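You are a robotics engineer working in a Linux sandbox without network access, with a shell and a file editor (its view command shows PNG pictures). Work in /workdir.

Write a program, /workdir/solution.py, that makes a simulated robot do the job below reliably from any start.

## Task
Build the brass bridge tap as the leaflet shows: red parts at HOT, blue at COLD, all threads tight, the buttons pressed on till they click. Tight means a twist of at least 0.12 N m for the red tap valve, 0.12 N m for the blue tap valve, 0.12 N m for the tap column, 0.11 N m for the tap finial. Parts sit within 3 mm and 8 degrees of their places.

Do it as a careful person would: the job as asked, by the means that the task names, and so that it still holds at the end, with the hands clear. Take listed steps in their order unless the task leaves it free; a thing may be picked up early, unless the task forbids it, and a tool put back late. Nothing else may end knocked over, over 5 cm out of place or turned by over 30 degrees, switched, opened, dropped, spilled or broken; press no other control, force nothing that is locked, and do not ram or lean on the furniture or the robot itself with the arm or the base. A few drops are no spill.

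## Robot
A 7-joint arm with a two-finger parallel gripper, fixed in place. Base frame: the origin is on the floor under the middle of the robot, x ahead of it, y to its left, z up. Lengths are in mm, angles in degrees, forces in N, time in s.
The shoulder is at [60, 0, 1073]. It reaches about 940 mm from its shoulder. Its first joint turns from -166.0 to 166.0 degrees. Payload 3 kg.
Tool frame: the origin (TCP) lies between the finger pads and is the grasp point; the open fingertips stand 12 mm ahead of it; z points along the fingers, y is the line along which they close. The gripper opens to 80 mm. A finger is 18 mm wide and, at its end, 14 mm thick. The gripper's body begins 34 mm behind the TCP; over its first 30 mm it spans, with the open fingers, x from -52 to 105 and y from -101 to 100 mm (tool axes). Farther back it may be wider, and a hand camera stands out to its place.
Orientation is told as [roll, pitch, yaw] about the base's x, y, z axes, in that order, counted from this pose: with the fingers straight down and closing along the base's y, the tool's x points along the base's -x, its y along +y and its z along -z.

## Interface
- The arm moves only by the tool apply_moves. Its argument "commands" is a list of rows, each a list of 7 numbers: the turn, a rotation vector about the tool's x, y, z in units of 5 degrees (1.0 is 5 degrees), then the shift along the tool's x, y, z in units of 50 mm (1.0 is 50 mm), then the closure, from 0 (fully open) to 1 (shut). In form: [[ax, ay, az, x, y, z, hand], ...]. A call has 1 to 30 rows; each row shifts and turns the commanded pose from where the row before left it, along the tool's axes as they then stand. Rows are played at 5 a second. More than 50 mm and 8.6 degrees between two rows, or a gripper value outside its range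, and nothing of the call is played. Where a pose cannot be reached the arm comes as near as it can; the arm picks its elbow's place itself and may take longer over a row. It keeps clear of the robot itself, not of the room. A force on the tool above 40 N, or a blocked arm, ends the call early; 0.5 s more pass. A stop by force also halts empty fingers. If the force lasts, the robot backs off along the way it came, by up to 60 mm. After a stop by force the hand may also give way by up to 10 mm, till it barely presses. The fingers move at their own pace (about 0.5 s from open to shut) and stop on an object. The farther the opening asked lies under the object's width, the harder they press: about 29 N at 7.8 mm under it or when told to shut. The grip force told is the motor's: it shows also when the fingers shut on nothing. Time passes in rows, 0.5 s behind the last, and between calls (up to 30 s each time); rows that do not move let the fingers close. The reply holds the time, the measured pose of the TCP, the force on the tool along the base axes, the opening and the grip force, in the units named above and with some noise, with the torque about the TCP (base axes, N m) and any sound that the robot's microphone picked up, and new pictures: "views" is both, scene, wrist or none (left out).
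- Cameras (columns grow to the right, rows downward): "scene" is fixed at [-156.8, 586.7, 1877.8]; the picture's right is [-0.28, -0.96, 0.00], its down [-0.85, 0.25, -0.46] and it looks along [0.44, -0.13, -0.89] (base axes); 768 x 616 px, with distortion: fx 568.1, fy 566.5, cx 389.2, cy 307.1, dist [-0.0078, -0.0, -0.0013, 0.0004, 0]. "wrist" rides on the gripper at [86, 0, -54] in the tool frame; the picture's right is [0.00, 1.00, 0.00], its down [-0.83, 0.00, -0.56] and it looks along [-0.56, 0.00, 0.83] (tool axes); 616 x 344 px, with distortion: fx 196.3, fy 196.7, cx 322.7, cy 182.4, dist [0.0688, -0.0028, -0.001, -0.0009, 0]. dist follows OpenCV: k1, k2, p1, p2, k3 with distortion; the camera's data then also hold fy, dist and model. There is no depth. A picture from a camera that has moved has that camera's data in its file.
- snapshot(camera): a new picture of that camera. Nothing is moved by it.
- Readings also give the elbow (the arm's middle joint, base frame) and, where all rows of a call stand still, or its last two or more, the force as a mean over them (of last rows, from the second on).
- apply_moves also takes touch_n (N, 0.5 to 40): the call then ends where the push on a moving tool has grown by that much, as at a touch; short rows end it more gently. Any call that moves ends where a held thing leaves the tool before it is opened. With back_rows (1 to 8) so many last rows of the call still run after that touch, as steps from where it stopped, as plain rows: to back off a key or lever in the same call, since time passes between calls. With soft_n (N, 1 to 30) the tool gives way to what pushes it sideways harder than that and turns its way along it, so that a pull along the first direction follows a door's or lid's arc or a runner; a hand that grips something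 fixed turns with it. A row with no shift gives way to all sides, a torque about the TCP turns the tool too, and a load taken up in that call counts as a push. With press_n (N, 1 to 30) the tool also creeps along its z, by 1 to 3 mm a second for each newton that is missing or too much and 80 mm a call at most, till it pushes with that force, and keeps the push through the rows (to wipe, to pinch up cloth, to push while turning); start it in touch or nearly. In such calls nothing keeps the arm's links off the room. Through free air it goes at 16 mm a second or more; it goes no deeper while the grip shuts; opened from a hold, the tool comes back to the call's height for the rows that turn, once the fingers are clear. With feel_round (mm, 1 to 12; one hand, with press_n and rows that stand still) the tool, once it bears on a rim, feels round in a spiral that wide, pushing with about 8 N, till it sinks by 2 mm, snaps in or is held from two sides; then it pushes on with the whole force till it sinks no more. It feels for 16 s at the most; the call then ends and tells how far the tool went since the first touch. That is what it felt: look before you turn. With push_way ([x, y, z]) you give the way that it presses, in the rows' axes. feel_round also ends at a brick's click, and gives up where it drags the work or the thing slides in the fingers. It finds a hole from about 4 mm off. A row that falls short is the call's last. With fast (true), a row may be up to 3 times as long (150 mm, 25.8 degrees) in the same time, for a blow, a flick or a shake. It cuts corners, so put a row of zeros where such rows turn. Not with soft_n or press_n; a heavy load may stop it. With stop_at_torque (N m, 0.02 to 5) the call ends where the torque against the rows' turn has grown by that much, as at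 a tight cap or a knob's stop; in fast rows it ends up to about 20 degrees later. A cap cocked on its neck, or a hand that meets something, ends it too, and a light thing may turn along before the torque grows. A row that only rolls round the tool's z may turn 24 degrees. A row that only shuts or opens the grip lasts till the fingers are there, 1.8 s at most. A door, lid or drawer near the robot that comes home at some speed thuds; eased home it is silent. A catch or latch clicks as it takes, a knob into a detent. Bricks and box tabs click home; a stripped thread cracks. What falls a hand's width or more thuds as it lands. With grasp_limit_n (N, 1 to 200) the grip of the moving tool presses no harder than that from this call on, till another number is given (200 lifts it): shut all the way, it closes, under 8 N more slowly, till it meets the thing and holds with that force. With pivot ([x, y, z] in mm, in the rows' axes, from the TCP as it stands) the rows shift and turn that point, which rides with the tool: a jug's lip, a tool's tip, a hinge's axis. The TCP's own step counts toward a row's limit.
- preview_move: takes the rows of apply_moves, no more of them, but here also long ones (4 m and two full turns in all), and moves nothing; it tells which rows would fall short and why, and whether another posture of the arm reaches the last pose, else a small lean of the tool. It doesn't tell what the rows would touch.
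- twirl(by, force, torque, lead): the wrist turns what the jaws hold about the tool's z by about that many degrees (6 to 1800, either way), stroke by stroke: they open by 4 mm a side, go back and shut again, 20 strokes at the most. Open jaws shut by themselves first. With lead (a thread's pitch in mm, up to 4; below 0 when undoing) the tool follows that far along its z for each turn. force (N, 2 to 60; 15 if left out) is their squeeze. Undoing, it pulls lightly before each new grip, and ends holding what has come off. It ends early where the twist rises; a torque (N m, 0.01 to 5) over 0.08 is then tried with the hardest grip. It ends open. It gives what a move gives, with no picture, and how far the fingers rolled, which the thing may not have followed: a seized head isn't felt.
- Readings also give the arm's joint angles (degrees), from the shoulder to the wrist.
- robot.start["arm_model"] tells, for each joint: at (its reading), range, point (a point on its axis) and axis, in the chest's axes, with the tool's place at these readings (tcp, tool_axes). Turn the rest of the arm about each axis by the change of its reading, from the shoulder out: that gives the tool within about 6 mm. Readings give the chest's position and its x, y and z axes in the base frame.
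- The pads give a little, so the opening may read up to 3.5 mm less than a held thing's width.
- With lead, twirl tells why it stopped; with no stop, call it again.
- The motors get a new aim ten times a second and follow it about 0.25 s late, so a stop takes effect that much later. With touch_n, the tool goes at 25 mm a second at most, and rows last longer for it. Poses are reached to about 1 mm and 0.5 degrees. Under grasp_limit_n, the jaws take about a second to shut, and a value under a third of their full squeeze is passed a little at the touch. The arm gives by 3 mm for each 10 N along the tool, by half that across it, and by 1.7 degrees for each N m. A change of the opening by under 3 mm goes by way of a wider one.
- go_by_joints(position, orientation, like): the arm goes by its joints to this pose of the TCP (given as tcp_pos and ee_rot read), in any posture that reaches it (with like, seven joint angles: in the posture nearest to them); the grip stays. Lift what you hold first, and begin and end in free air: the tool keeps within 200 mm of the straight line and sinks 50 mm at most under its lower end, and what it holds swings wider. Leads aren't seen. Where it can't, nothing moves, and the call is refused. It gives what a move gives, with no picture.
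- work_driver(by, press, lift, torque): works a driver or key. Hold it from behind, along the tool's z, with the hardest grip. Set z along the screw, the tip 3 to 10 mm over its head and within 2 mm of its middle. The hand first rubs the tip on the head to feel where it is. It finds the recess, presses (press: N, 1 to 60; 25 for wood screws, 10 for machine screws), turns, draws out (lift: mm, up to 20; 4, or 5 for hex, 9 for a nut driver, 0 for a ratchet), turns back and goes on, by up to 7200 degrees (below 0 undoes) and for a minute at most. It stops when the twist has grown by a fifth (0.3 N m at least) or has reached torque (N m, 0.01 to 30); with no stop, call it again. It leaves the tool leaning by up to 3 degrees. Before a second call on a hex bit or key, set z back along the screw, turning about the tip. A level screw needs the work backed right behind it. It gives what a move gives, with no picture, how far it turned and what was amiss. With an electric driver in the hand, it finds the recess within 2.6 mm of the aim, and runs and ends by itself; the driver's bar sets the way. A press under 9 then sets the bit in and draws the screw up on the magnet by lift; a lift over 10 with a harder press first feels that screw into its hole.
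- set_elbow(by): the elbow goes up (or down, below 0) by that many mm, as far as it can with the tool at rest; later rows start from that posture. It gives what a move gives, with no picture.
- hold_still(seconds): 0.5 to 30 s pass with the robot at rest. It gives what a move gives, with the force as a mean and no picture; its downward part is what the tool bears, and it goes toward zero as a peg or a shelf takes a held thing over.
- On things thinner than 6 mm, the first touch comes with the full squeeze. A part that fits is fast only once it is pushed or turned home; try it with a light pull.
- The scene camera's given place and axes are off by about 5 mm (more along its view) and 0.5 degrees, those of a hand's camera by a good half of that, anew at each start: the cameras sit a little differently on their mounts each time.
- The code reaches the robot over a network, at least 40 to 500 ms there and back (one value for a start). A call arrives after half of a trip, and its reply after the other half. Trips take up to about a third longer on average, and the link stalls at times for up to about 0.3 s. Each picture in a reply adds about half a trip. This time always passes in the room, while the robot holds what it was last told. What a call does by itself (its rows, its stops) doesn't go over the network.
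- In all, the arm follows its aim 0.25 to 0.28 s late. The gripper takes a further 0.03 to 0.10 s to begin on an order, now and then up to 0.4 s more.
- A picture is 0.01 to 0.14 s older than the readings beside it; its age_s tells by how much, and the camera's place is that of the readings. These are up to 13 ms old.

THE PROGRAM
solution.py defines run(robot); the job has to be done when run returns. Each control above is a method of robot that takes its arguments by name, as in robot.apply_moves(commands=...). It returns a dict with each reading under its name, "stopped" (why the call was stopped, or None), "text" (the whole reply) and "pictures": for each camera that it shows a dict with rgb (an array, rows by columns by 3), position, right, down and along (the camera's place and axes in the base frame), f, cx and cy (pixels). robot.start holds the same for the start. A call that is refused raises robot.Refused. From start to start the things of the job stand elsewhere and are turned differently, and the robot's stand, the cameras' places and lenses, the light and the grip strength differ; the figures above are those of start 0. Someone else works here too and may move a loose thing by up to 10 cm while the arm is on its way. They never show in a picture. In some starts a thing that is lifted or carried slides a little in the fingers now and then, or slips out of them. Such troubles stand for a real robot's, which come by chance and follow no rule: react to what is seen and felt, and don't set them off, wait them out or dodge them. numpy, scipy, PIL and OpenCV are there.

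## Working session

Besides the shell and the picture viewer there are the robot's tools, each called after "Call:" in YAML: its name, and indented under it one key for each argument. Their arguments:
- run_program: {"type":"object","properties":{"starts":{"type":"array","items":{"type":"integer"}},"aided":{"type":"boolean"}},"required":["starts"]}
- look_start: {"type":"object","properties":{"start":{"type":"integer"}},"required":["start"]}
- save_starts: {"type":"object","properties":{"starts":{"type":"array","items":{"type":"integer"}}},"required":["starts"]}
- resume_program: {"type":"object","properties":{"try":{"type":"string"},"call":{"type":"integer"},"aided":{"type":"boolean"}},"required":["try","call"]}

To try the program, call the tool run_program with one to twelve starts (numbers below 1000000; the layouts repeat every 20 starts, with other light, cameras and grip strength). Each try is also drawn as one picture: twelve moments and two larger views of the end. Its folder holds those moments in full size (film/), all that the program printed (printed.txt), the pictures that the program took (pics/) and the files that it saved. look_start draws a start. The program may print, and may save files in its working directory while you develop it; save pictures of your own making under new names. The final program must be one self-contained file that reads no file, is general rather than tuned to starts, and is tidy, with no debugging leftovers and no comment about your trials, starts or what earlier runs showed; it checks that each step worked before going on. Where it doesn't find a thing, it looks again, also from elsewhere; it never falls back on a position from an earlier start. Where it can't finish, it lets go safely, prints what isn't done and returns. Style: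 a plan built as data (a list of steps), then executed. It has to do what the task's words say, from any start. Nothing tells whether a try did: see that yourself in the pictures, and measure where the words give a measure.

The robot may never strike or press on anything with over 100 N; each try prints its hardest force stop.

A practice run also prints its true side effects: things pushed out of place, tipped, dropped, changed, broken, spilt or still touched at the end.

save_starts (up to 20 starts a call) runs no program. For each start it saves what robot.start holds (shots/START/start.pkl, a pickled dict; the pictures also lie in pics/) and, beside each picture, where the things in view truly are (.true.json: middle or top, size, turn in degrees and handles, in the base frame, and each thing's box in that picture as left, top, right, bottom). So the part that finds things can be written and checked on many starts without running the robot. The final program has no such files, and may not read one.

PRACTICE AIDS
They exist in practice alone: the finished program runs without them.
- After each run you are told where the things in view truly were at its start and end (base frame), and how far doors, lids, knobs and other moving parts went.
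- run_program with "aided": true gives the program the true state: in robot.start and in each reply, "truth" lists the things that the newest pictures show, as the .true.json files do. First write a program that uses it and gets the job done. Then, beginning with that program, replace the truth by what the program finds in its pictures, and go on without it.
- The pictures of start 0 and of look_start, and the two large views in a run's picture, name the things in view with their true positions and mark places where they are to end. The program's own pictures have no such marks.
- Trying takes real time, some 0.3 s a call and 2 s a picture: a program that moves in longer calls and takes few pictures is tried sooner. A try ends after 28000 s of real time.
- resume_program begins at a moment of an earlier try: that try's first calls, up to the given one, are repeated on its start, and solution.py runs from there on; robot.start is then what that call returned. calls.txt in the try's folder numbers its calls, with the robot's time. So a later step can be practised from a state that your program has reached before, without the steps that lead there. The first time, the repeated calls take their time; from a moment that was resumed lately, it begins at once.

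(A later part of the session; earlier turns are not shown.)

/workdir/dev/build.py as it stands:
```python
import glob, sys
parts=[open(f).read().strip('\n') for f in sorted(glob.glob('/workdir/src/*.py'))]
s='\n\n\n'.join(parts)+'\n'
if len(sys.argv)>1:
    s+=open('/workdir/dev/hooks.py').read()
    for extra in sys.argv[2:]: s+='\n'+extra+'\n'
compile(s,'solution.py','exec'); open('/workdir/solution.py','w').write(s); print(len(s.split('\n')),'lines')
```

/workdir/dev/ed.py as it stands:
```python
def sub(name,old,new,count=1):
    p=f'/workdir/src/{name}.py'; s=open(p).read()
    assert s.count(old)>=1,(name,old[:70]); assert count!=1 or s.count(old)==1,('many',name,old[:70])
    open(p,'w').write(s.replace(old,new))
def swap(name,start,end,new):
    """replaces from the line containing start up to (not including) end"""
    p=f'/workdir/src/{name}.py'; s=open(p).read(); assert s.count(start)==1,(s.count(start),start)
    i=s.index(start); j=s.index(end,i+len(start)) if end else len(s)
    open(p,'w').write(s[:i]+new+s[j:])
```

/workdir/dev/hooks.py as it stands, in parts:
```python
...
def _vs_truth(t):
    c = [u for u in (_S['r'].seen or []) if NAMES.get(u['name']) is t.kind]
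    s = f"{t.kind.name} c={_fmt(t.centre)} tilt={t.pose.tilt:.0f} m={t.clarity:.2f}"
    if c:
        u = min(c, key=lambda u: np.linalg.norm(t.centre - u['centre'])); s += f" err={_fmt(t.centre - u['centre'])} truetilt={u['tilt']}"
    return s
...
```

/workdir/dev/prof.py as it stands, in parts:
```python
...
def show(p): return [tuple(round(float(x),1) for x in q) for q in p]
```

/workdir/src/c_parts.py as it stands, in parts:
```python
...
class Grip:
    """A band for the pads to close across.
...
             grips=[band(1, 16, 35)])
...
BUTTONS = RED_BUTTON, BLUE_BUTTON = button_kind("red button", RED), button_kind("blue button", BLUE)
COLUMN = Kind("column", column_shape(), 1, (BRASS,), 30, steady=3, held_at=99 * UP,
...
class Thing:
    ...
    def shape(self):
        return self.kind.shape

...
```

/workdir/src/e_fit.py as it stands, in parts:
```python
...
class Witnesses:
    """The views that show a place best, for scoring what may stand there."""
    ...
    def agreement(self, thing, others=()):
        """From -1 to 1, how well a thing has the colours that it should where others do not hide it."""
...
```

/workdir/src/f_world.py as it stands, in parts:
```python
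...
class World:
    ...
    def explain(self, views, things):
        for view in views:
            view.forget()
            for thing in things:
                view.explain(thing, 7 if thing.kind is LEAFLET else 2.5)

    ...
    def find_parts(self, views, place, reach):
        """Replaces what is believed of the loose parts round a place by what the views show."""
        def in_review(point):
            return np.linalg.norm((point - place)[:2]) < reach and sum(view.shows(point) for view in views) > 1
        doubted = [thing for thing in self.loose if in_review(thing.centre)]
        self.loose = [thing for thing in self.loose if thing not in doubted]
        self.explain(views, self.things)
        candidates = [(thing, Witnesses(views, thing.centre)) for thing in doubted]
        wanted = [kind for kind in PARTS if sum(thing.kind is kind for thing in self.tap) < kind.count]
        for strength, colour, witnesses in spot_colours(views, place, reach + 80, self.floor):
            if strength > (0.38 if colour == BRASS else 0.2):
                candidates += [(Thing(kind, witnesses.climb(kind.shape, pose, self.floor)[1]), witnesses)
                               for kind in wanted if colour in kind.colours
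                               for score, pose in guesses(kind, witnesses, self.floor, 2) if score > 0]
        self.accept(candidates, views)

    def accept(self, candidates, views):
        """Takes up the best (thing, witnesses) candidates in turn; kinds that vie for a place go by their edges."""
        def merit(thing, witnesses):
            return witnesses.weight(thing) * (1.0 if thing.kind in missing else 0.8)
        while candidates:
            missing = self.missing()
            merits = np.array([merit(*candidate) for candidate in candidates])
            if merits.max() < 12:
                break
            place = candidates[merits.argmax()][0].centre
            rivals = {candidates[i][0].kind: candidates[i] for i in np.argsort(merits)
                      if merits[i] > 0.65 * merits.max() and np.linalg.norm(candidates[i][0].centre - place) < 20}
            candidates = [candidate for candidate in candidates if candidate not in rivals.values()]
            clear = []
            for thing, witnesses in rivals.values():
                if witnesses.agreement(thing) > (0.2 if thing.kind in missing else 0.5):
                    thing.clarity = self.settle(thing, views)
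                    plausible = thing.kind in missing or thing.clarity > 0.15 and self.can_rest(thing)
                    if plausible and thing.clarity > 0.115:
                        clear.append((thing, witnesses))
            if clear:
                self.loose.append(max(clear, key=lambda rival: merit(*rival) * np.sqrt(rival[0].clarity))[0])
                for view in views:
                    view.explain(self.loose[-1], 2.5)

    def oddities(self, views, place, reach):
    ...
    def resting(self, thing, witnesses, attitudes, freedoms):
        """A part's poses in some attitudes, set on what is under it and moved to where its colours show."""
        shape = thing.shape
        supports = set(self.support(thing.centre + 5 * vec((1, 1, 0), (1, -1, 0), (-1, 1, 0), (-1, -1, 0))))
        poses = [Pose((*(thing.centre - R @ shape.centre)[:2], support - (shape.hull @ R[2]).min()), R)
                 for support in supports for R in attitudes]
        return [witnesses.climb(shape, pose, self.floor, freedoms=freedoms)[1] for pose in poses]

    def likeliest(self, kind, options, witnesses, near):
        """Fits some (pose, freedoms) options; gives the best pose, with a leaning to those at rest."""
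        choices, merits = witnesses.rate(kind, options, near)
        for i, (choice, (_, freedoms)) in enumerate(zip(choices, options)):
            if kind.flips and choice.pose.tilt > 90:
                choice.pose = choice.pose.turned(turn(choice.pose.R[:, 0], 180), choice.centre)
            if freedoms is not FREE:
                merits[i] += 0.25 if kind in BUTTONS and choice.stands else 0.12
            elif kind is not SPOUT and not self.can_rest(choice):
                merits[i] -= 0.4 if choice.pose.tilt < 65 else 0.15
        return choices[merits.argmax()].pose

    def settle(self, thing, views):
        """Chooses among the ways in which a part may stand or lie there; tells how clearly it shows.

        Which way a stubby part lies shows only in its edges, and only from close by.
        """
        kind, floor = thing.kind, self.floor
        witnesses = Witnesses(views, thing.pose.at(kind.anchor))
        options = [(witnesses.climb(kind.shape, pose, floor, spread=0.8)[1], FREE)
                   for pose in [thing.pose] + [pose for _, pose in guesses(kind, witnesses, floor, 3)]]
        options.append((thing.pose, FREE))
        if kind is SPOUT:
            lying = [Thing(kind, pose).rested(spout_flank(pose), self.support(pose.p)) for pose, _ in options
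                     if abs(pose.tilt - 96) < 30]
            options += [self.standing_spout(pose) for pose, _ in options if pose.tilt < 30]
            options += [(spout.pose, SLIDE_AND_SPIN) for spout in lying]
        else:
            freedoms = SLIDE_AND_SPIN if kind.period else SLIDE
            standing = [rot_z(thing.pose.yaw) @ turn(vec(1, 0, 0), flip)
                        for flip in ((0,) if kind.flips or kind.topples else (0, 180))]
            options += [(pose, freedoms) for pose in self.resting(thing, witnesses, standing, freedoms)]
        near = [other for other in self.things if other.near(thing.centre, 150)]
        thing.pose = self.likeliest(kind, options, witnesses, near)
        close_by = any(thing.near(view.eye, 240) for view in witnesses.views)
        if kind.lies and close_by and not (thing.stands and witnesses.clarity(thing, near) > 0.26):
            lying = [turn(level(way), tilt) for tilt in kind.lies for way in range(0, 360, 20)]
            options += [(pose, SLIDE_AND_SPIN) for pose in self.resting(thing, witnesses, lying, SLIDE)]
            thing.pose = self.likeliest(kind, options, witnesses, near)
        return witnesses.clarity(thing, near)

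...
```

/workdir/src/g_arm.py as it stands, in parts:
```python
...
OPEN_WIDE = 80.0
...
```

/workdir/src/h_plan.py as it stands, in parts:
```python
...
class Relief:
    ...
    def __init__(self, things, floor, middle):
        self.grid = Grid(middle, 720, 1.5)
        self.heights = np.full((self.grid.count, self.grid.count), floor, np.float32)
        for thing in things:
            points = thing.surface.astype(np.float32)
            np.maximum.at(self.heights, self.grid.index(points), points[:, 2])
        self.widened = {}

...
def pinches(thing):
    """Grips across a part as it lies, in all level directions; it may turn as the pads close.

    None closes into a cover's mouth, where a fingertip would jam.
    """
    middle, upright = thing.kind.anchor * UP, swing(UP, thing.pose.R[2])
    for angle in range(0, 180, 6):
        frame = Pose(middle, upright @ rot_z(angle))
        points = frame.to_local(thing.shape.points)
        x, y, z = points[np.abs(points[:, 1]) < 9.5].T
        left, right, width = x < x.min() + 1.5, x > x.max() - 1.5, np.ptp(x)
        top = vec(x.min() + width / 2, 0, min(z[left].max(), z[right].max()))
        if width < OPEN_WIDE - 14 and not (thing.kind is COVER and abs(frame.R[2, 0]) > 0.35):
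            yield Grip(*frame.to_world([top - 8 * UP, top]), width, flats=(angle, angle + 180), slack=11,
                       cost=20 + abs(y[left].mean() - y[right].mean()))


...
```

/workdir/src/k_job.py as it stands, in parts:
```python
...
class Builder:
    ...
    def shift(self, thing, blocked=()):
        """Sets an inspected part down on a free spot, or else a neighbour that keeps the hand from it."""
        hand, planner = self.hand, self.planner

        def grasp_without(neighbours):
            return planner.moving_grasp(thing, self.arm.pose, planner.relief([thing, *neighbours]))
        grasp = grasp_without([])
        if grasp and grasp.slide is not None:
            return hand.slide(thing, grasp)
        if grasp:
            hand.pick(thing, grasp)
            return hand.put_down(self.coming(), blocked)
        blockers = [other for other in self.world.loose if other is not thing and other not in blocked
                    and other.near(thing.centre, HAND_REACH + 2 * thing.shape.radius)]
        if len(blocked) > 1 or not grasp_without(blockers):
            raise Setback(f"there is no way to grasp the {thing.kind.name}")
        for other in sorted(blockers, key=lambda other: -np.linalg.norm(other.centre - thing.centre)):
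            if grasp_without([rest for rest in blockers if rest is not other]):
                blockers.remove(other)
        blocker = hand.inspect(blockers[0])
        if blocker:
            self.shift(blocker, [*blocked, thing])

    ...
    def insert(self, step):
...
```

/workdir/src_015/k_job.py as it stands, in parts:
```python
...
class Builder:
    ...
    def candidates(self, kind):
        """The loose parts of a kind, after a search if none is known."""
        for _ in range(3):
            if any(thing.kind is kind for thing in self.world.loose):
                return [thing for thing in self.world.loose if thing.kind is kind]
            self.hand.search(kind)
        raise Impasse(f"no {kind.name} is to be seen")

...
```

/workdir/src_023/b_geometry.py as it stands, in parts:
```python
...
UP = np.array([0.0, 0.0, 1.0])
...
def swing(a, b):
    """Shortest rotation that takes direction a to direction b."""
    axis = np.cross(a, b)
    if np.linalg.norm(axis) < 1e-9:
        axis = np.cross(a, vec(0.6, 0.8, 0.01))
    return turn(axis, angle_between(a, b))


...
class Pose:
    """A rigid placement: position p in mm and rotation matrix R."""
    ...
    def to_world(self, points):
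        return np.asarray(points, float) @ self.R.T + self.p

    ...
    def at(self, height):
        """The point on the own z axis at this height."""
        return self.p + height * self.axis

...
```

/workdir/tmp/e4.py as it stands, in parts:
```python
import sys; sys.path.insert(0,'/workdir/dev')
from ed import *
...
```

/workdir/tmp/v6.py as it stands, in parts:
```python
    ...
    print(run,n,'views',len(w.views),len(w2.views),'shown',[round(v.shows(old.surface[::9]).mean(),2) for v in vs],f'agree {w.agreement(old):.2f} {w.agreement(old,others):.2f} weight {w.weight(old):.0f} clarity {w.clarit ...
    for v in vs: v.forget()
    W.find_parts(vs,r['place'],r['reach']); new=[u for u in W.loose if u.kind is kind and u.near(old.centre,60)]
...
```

View /workdir/tmp/v.png

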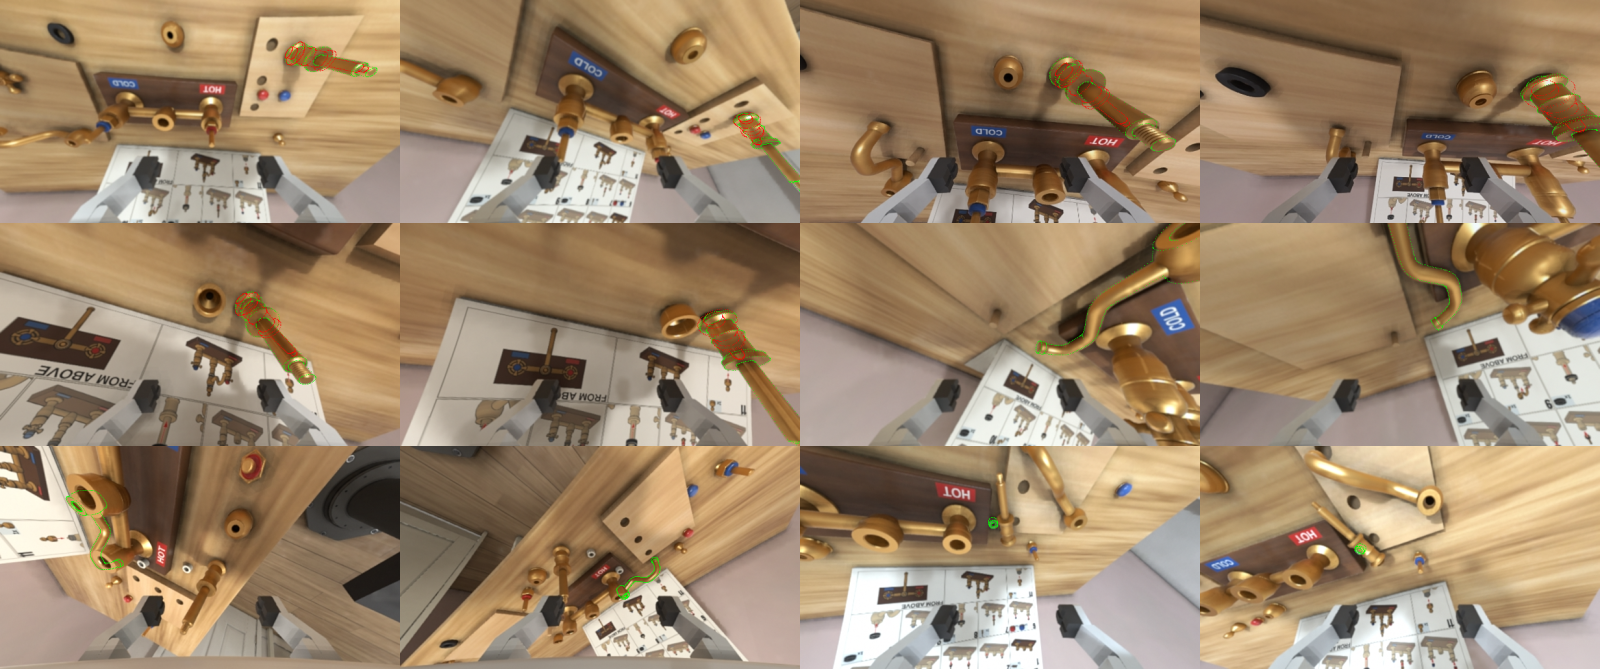

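```bash
cd /workdir && cat > tmp/e5.py <<'EOF'
import sys; sys.path.insert(0,'/workdir/dev')
from ed import *
sub('f_world','''        """Replaces what is believed of the loose parts round a place by what the views show."""
''','''        """Replaces what is believed of the loose parts round a place by what the views show.

        A long part whose colours are still where they were comes first; off to the side, it is left as it is.
        """
''')
sub('f_world','''        candidates = [(thing, Witnesses(views, thing.centre)) for thing in doubted]
''','''        candidates = []
        for thing in doubted:
            witnesses = Witnesses(views, thing.centre)
            if not (thing.kind.topples and witnesses.agreement(thing) > 0.75):
                candidates.append((thing, witnesses))
            elif np.linalg.norm(thing.centre - place) < 15:
                self.accept([(thing, witnesses)], views)
            else:
                self.take_up(thing, views)
''')
sub('f_world','''    def accept(self, candidates, views):''','''    def take_up(self, thing, views):
        self.loose.append(thing)
        for view in views:
            view.explain(thing, 2.5)

    def accept(self, candidates, views):''')
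sub('f_world','''                self.loose.append(max(clear, key=lambda rival: merit(*rival) * np.sqrt(rival[0].clarity))[0])
                for view in views:
                    view.explain(self.loose[-1], 2.5)
''','''                self.take_up(max(clear, key=lambda rival: merit(*rival) * np.sqrt(rival[0].clarity))[0], views)
''')
sub('f_world','''            options += [(pose, freedoms) for pose in self.resting(thing, witnesses, standing, freedoms)]
''','''            ends = [Thing(kind, Pose(thing.pose.at(height))) for height in (0, kind.shape.high[2]) if kind is COLUMN]
            options += [(pose, freedoms) for start in [thing, *ends]
                        for pose in self.resting(start, witnesses, standing, freedoms)]
''')
sub('f_world','0.25 if kind in BUTTONS and choice.stands','0.25 if kind in (*BUTTONS, COLUMN) and choice.stands')
sub('h_plan','''        if width < OPEN_WIDE - 14 and not (thing.kind is COVER and abs(frame.R[2, 0]) > 0.35):
            yield Grip(*frame.to_world([top - 8 * UP, top]), width, flats=(angle, angle + 180), slack=11,
                       cost=20 + abs(y[left].mean() - y[right].mean()))
''','''        if width < OPEN_WIDE - 14 and not (hollow and abs(frame.R[2, 0]) > 0.35):
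            yield Grip(*frame.to_world([top - 8 * UP, top]), width, flats=(angle, angle + 180),
                       slack=4.5 if hollow else width - 6, cost=20 + abs(y[left].mean() - y[right].mean()))
''')
sub('h_plan','''    middle, upright = thing.kind.anchor * UP, swing(UP, thing.pose.R[2])
''','''    middle, upright, hollow = thing.kind.anchor * UP, swing(UP, thing.pose.R[2]), thing.kind is COVER
''')
sub('k_job','''        if len(blocked) > 1 or not grasp_without(blockers):
''','''        if len(blocked) > 1 or not grasp_without(blockers):
            planner.failed.clear()
''')
EOF
python tmp/e5.py; python tmp/v6.py | sed 's/np.float64//g; s/np.float32//g; s/shown.*->//'; sed -i 's/for v in vs: v.forget()/[v.forget() for v in vs]; len(sys.argv)>1 and W.loose.remove(t)/' tmp/v6.py;  python tmp/v6.py fresh | head -3 | sed 's/np.float64//g; s/np.float32//g; s/shown.*->//'
grep -E "^#" runs/025_start33/trace.txt | grep -E "slide|spout" | sed 's/ cpu=.*//; s/truetilt/T/' | cut -c1-110 | head -40
grep -hB1 "< lower" runs/02[125]_*/trace.txt | grep -E " w=1[67]\." | sed 's/.* p=\[[^,]*,[^,]*,\([^]]*\)\].*F=\[[^,]*,[^,]*,\([^]]*\)\].*/\1/' | sort | uniq -c | tr -s ' \n' ' '
```

```text
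025_start28 238 views 2 2  [(0, 0, 0.5, (0.0), np.True_)]
025_start31 315 views 2 2  [(0, 0, 0.5, (0.0), np.True_)]
025_start36 310 views 2 2  [(0, 0, 0.5, (0.0), np.True_)]
025_start28 521 views 2 1  [(94, 0, 0.5, (0.0), np.True_)]
025_start33 118 views 2 0  [(11, 0, 0.5, (0.0), np.True_)]
024_start21 371 views 1 1  []
025_start28 238 views 2 2  [(0, 0, (0.3), (0.0), np.True_)]
025_start31 315 views 2 2  [(0, 0, (0.32), (0.0), np.True_)]
025_start36 310 views 2 2  [(0, 0, (0.24), (0.0), np.True_)]
# < inspect spout c=[752.5,138.,927.9] tilt=10 m=0.45 err=[0.5,-1.,-1.1] T=10
# > shift spout
# < inspect spout c=[753.1,138.7,927.9] tilt=10 m=0.31 err=[1.1,-0.3,-1.1] T=10
# > shift spout
# > slide [-15.1,143.2,0.]
# < slide spout c=[746.8,209.7,929.7] tilt=10 m=0.31 err=[2.8,-0.3,0.7] T=10
# < inspect spout c=[745.3,209.6,926.3] tilt=11 m=0.41 err=[1.3,-0.4,-2.7] T=10
# > shift spout
# > slide [-2.5,72.,0.]
# < slide spout c=[744.9,249.9,927.3] tilt=11 m=0.41 err=[0.9,-0.1,-1.7] T=10
# > carry_out ======== 12 spout at the middle post t=1324.7
# < inspect spout c=[745.1,249.4,926.1] tilt=11 m=0.43 err=[1.1,-0.6,-2.9] T=10
# > shift spout
# PRINT spout at the middle post: there is no way to grasp the spout
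# < inspect spout c=[744.8,249.6,928.4] tilt=11 m=0.46 err=[0.8,-0.4,-0.6] T=10
# > shift spout
# PRINT spout at the middle post: there is no way to grasp the spout
# < inspect spout c=[744.9,249.9,927.7] tilt=11 m=0.44 err=[0.9,-0.1,-1.3] T=10
# > shift spout
# > pick spout cost=4.0 open=29 lean=16
# < put_down spout c=[601.3,369.7,946.5] tilt=10 m=0.50 err=[0.3,-0.3,-0.5] T=10
# < inspect spout c=[602.2,369.5,946.4] tilt=9 m=0.48 err=[1.2,-0.5,-0.6] T=10
# > pick spout cost=0.0 open=29 lean=9
# DROP spout [-24.2,-59.6,256.6]
# PRINT spout at the middle post: the spout slipped out of the fingers
# < gauge spout at the middle post None views=2
# < look_about ['spout']
# < look_about ['spout']
# < inspect spout c=[568.1,140.1,929.3] tilt=105 m=0.33 err=[0.1,1.1,-0.7] T=104
# > shift spout
# > pick spout cost=39.5 open=29 lean=26
# < put_down spout c=[584.3,-216.8,931.7] tilt=105 m=0.50 err=[2.3,-0.8,2.7] T=97
# < inspect spout c=[582.6,-215.6,927.2] tilt=99 m=0.49 err=[0.6,0.4,-1.8] T=97
# > shift spout
# > pick spout cost=34.8 open=29 lean=4
# < put_down spout c=[568.8,-170.6,929.9] tilt=95 m=0.50 err=[-1.2,0.4,0.9] T=97
# < inspect spout c=[569.4,-170.6,928.8] tilt=96 m=0.44 err=[-0.6,0.4,-0.2] T=97
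# > pick spout cost=0.0 open=29 lean=39
# PRINT spout at the middle post: it does not go onto its post
# < put_down spout c=[630.9,-230.2,932.2] tilt=92 m=0.50 err=[0.9,-0.2,3.2] T=97
 10 1006.2 6 1006.3 13 1006.4 6 1006.5 3 1006.6 1 1006.7 1 1006.8 1 1006.9 2 1007.0 2 1007.1 2 1007.2 1 1007.3 3 1007.4 1 1007.5 2 1007.7 2 1007.9 2 1008.0 1 1008.1 1 1008.2 1 1008.4 1 1008.5 1 1008.6 1 1008.8 2 1008.9 1 1009.2 2 1009.4 1 1009.6 2 1009.8 1 1010.0 1 1010.3 1 1011.2 1 1150.0 
```

```bash
cd /workdir && ls && wc -l src/* && ls tries 2>/dev/null | tail -5; ls runs 2>/dev/null | tail
```

```text
dev
pics
runs
shots
solution.py
src
src_015
src_016
src_020
src_022
src_023
start0
tmp
    22 src/a_head.py
   273 src/b_geometry.py
   228 src/c_parts.py
   178 src/d_vision.py
   347 src/e_fit.py
   241 src/f_world.py
   196 src/g_arm.py
   371 src/h_plan.py
   248 src/i_hand.py
   101 src/j_survey.py
   439 src/k_job.py
  2644 total
024_start26
024_start27
025_start28
025_start29
025_start30
025_start31
025_start32
025_start33
025_start34
025_start36
```

```bash
cd /workdir && python dev/build.py && diff <(cat tmp/solution_023.py) solution.py | head -400
```

```text
2663 lines
403a404
>     The less sure their hold on it, the higher its cost.
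410a412
>     cost: float = 0.0
432c434,435
<     tilt of up to steady. For fitting it is held by its first grip with the TCP at held_at.
---
>     tilt of up to steady, and a stubby one else lies with one of a few tilts. For fitting it is held
>     by its first grip with the TCP at held_at.
441a445
>     lies: tuple = ()
453,454c457,458
<                 grips=[band(9, 21, 22, flats=range(0, 360, 60), clear_width=26), band(9, 21, 24),
<                        band(32, 52, 8.8, clear_width=16)])
---
>                 grips=[band(9, 21, 22, flats=range(0, 360, 60), clear_width=26), band(9, 21, 24, cost=1),
>                        band(32, 52, 8.8, clear_width=16, cost=2)])
458c462
<     return Kind(name, button_shape(colour), 1, (colour, BRASS), 10, steady=30, held_at=15 * UP,
---
>     return Kind(name, button_shape(colour), 1, (colour, BRASS), 10, steady=30, lies=(90,), held_at=15 * UP,
462c466,467
< SEAT = Kind("seat", seat_shape(), 2, (WHITE,), 6, flips=True, steady=30, held_at=17 * UP, grips=[band(1, 11, 18)])
---
> SEAT = Kind("seat", seat_shape(), 2, (WHITE,), 6, flips=True, steady=30, lies=(90,), held_at=17 * UP,
>             grips=[band(1, 11, 18)])
464c469,470
< COVER = Kind("cover", cover_shape(), 2, (BRASS,), 13, steady=35, held_at=19.5 * UP, grips=[band(1, 16, 35)])
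---
> COVER = Kind("cover", cover_shape(), 2, (BRASS,), 13, steady=35, lies=(92, 136), held_at=19.5 * UP,
>              grips=[band(1, 16, 35)])
469c475
<               grips=[band(88, 110, 12.2), band(68, 88, 12.2), band(39, 53, 23)])
---
>               grips=[band(88, 110, 12.2), band(68, 88, 12.2, cost=1), band(39, 53, 23, cost=2)])
473c479
<              grips=[Grip(vec(63, 0, 22), vec(77, 0, 42), 15), Grip(vec(28, 0, 16.3), vec(48, 0, 16), 15)],
---
>              grips=[Grip(vec(63, 0, 22), vec(77, 0, 42), 15), Grip(vec(28, 0, 16.3), vec(48, 0, 16), 15, cost=1)],
476c482,483
< FINIAL = Kind("finial", finial_shape(), 1, (BRASS,), 10, steady=28, held_at=15 * UP, grips=[band(0, 10.6, 25.4)])
---
> FINIAL = Kind("finial", finial_shape(), 1, (BRASS,), 10, steady=28, lies=(105,), held_at=15 * UP,
>               grips=[band(0, 10.6, 25.4)])
504a512,515
>     @property
>     def stands(self):
>         return abs(wrap(self.pose.tilt, 180)) < 3
> 
1150c1161,1164
<         """Replaces what is believed of the loose parts round a place by what the views show."""
---
>         """Replaces what is believed of the loose parts round a place by what the views show.
> 
>         A long part whose colours are still where they were comes first; off to the side, it is left as it is.
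>         """
1156c1170,1178
<         candidates = [(thing, Witnesses(views, thing.centre)) for thing in doubted]
---
>         candidates = []
>         for thing in doubted:
>             witnesses = Witnesses(views, thing.centre)
>             if not (thing.kind.topples and witnesses.agreement(thing) > 0.75):
>                 candidates.append((thing, witnesses))
>             elif np.linalg.norm(thing.centre - place) < 15:
>                 self.accept([(thing, witnesses)], views)
>             else:
>                 self.take_up(thing, views)
1164a1187,1191
>     def take_up(self, thing, views):
>         self.loose.append(thing)
>         for view in views:
>             view.explain(thing, 2.5)
> 
1186,1188c1213
<                 self.loose.append(max(clear, key=lambda rival: merit(*rival) * np.sqrt(rival[0].clarity))[0])
<                 for view in views:
<                     view.explain(self.loose[-1], 2.5)
---
>                 self.take_up(max(clear, key=lambda rival: merit(*rival) * np.sqrt(rival[0].clarity))[0], views)
1198a1224,1243
>     def resting(self, thing, witnesses, attitudes, freedoms):
>         """A part's poses in some attitudes, set on what is under it and moved to where its colours show."""
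>         shape = thing.shape
>         supports = set(self.support(thing.centre + 5 * vec((1, 1, 0), (1, -1, 0), (-1, 1, 0), (-1, -1, 0))))
>         poses = [Pose((*(thing.centre - R @ shape.centre)[:2], support - (shape.hull @ R[2]).min()), R)
>                  for support in supports for R in attitudes]
>         return [witnesses.climb(shape, pose, self.floor, freedoms=freedoms)[1] for pose in poses]
> 
>     def likeliest(self, kind, options, witnesses, near):
>         """Fits some (pose, freedoms) options; gives the best pose, with a leaning to those at rest."""
>         choices, merits = witnesses.rate(kind, options, near)
>         for i, (choice, (_, freedoms)) in enumerate(zip(choices, options)):
>             if kind.flips and choice.pose.tilt > 90:
>                 choice.pose = choice.pose.turned(turn(choice.pose.R[:, 0], 180), choice.centre)
>             if freedoms is not FREE:
>                 merits[i] += 0.25 if kind in (*BUTTONS, COLUMN) and choice.stands else 0.12
>             elif kind is not SPOUT and not self.can_rest(choice):
>                 merits[i] -= 0.4 if choice.pose.tilt < 65 else 0.15
>         return choices[merits.argmax()].pose
> 
1200c1245,1248
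<         """Chooses among the ways in which a part may stand or lie there; tells how clearly it shows."""
---
>         """Chooses among the ways in which a part may stand or lie there; tells how clearly it shows.
> 
>         Which way a stubby part lies shows only in its edges, and only from close by.
>         """
1213,1217c1261,1265
<             supports = set(self.support(thing.centre + 5 * vec((1, 1, 0), (1, -1, 0), (-1, 1, 0), (-1, -1, 0))))
<             for support, flip in itertools.product(supports, (0,) if kind.flips or kind.topples else (0, 180)):
<                 R = rot_z(thing.pose.yaw) @ turn(vec(1, 0, 0), flip)
<                 standing = Pose((*thing.centre[:2], support + kind.shape.high[2] * (flip > 0)), R)
<                 options.append((witnesses.climb(kind.shape, standing, floor, freedoms=freedoms)[1], freedoms))
---
>             standing = [rot_z(thing.pose.yaw) @ turn(vec(1, 0, 0), flip)
>                         for flip in ((0,) if kind.flips or kind.topples else (0, 180))]
>             ends = [Thing(kind, Pose(thing.pose.at(height))) for height in (0, kind.shape.high[2]) if kind is COLUMN]
>             options += [(pose, freedoms) for start in [thing, *ends]
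>                         for pose in self.resting(start, witnesses, standing, freedoms)]
1219,1227c1267,1272
<         choices, merits = witnesses.rate(kind, options, near)
<         for i, (choice, (_, freedoms)) in enumerate(zip(choices, options)):
<             if kind.flips and choice.pose.tilt > 90:
<                 choice.pose = choice.pose.turned(turn(choice.pose.R[:, 0], 180), choice.centre)
<             if freedoms is not FREE:
<                 merits[i] += 0.25 if kind in BUTTONS else 0.12
<             elif kind is not SPOUT and not self.can_rest(choice):
<                 merits[i] -= 0.4 if choice.pose.tilt < 65 else 0.15
<         thing.pose = choices[merits.argmax()].pose
---
>         thing.pose = self.likeliest(kind, options, witnesses, near)
>         close_by = any(thing.near(view.eye, 240) for view in witnesses.views)
>         if kind.lies and close_by and not (thing.stands and witnesses.clarity(thing, near) > 0.26):
>             lying = [turn(level(way), tilt) for tilt in kind.lies for way in range(0, 360, 20)]
>             options += [(pose, SLIDE_AND_SPIN) for pose in self.resting(thing, witnesses, lying, SLIDE)]
>             thing.pose = self.likeliest(kind, options, witnesses, near)
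1420a1466,1474
>     def swing_up(self, height):
>         """Raises the tool to a height by the shoulder alone, for when other joints are at their ends."""
>         shoulder = self.kinematics.shoulder
>         reach = self.pose.p - shoulder
>         slope = min((height - shoulder[2]) / np.linalg.norm(reach), 0.7)
>         angle = angle_between(reach, UP) - np.degrees(np.arccos(slope))
>         arc = [self.pose.turned(turn(np.cross(reach, UP), share * angle), shoulder) for share in (0.25, 0.5, 0.75, 1)]
>         self.go(*arc, pace=10, touch_n=6)
> 
1567a1622,1638
> def pinches(thing):
>     """Grips across a part as it lies, in all level directions; it may turn as the pads close.
> 
>     None closes into a cover's mouth, where a fingertip would jam.
>     """
>     middle, upright, hollow = thing.kind.anchor * UP, swing(UP, thing.pose.R[2]), thing.kind is COVER
>     for angle in range(0, 180, 6):
>         frame = Pose(middle, upright @ rot_z(angle))
>         points = frame.to_local(thing.shape.points)
>         x, y, z = points[np.abs(points[:, 1]) < 9.5].T
>         left, right, width = x < x.min() + 1.5, x > x.max() - 1.5, np.ptp(x)
>         top = vec(x.min() + width / 2, 0, min(z[left].max(), z[right].max()))
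>         if width < OPEN_WIDE - 14 and not (hollow and abs(frame.R[2, 0]) > 0.35):
>             yield Grip(*frame.to_world([top - 8 * UP, top]), width, flats=(angle, angle + 180),
>                        slack=4.5 if hollow else width - 6, cost=20 + abs(y[left].mean() - y[right].mean()))
> 
> 
1687c1758
<                     grasps.append(Grasp(tool, grip, opening, cost + 1.5 * max(8 - covered, 0)))
---
>                     grasps.append(Grasp(tool, grip, opening, cost + grip.cost + 1.5 * max(8 - covered, 0)))
1703c1774
<     def shifting_grasp(self, thing, near, relief):
---
>     def shifting_grasp(self, thing, near, relief, anyhow=False):
1708c1779
<             for rank, grip in enumerate(thing.kind.grips):
---
>             for grip in pinches(thing) if anyhow else thing.kind.grips:
1713c1784
<                     grasp.cost += (ways_down(thing.kind, grasp.tool.inverse(), grip.width, 3)[0][0] + rank + aside / 3
---
>                     grasp.cost += (ways_down(thing.kind, grasp.tool.inverse(), grip.width, 3)[0][0] + aside / 3
1723,1724c1794,1798
<         tools = [Pose(SPOUT_HUB.middle - R[:, 2], R) for R in grip_axes(SPOUT_HUB, (-10, 0, 10))]
<         grasps = sorted(self.clear_grasps(spout, SPOUT_HUB, tools, relief, 16), key=lambda grasp: grasp.cost)
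---
>         grasps = []
>         for grip, lean in [(SPOUT_HUB, 10)] + [(pinch, 50) for pinch in pinches(spout)]:
>             tools = [Pose(grip.middle - R[:, 2], R) for R in grip_axes(grip, range(-lean, lean + 1, 10))]
>             grasps += self.clear_grasps(spout, grip, tools, relief, 16)
>         grasps.sort(key=lambda grasp: grasp.cost)
1735c1809
<                     hand = hand_points(SPOUT_HUB.width, grasp.opening)
---
>                     hand = hand_points(grasp.grip.width, grasp.opening)
1743c1817,1818
<                 or (self.sliding_grasp(thing, near, relief) if thing.kind is SPOUT else None))
---
>                 or (self.sliding_grasp(thing, near, relief) if thing.kind is SPOUT
>                     else self.shifting_grasp(thing, near, relief, anyhow=True)))
1846a1922,1925
>         if arm.pose.p[2] < middle[2] - 25:
>             arm.swing_up(middle[2])
>             self.check(not arm.stopped)
>             self.go_over(Pose(near, arm.pose.R))
1988,1989c2067,2068
<         """Comes down on a part and grips it."""
<         arm, pose = self.arm, thing.pose @ grasp.tool
---
>         """Comes down on a part and grips it, shutting fully only once its width has felt right."""
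>         arm, grip, pose = self.arm, grasp.grip, thing.pose @ grasp.tool
1997,2004c2076,2084
<         if arrived:
<             arm.grip(0)
<         if not (arrived and -grasp.grip.slack < arm.opening - grasp.grip.width < 3.5):
<             trouble = f"closed to {arm.opening:.0f} mm on" if arrived else "met something on the way to"
<             self.planner.failed.append(pose)
<             self.lost_at = thing.centre
<             arm.grip(grasp.opening)
<             raise Setback(f"the fingers {trouble} the {thing.kind.name}")
---
>         for width in (grip.width - grip.slack - 3, 0):
>             if arrived:
>                 arm.grip(width)
>             if not (arrived and -grip.slack < arm.opening - grip.width < 3.5):
>                 trouble = f"closed to {arm.opening:.0f} mm on" if arrived else "met something on the way to"
>                 self.planner.failed.append(pose)
>                 self.lost_at = thing.centre
>                 arm.grip(grasp.opening)
>                 raise Setback(f"the fingers {trouble} the {thing.kind.name}")
2337a2418
>             planner.failed.clear()
```

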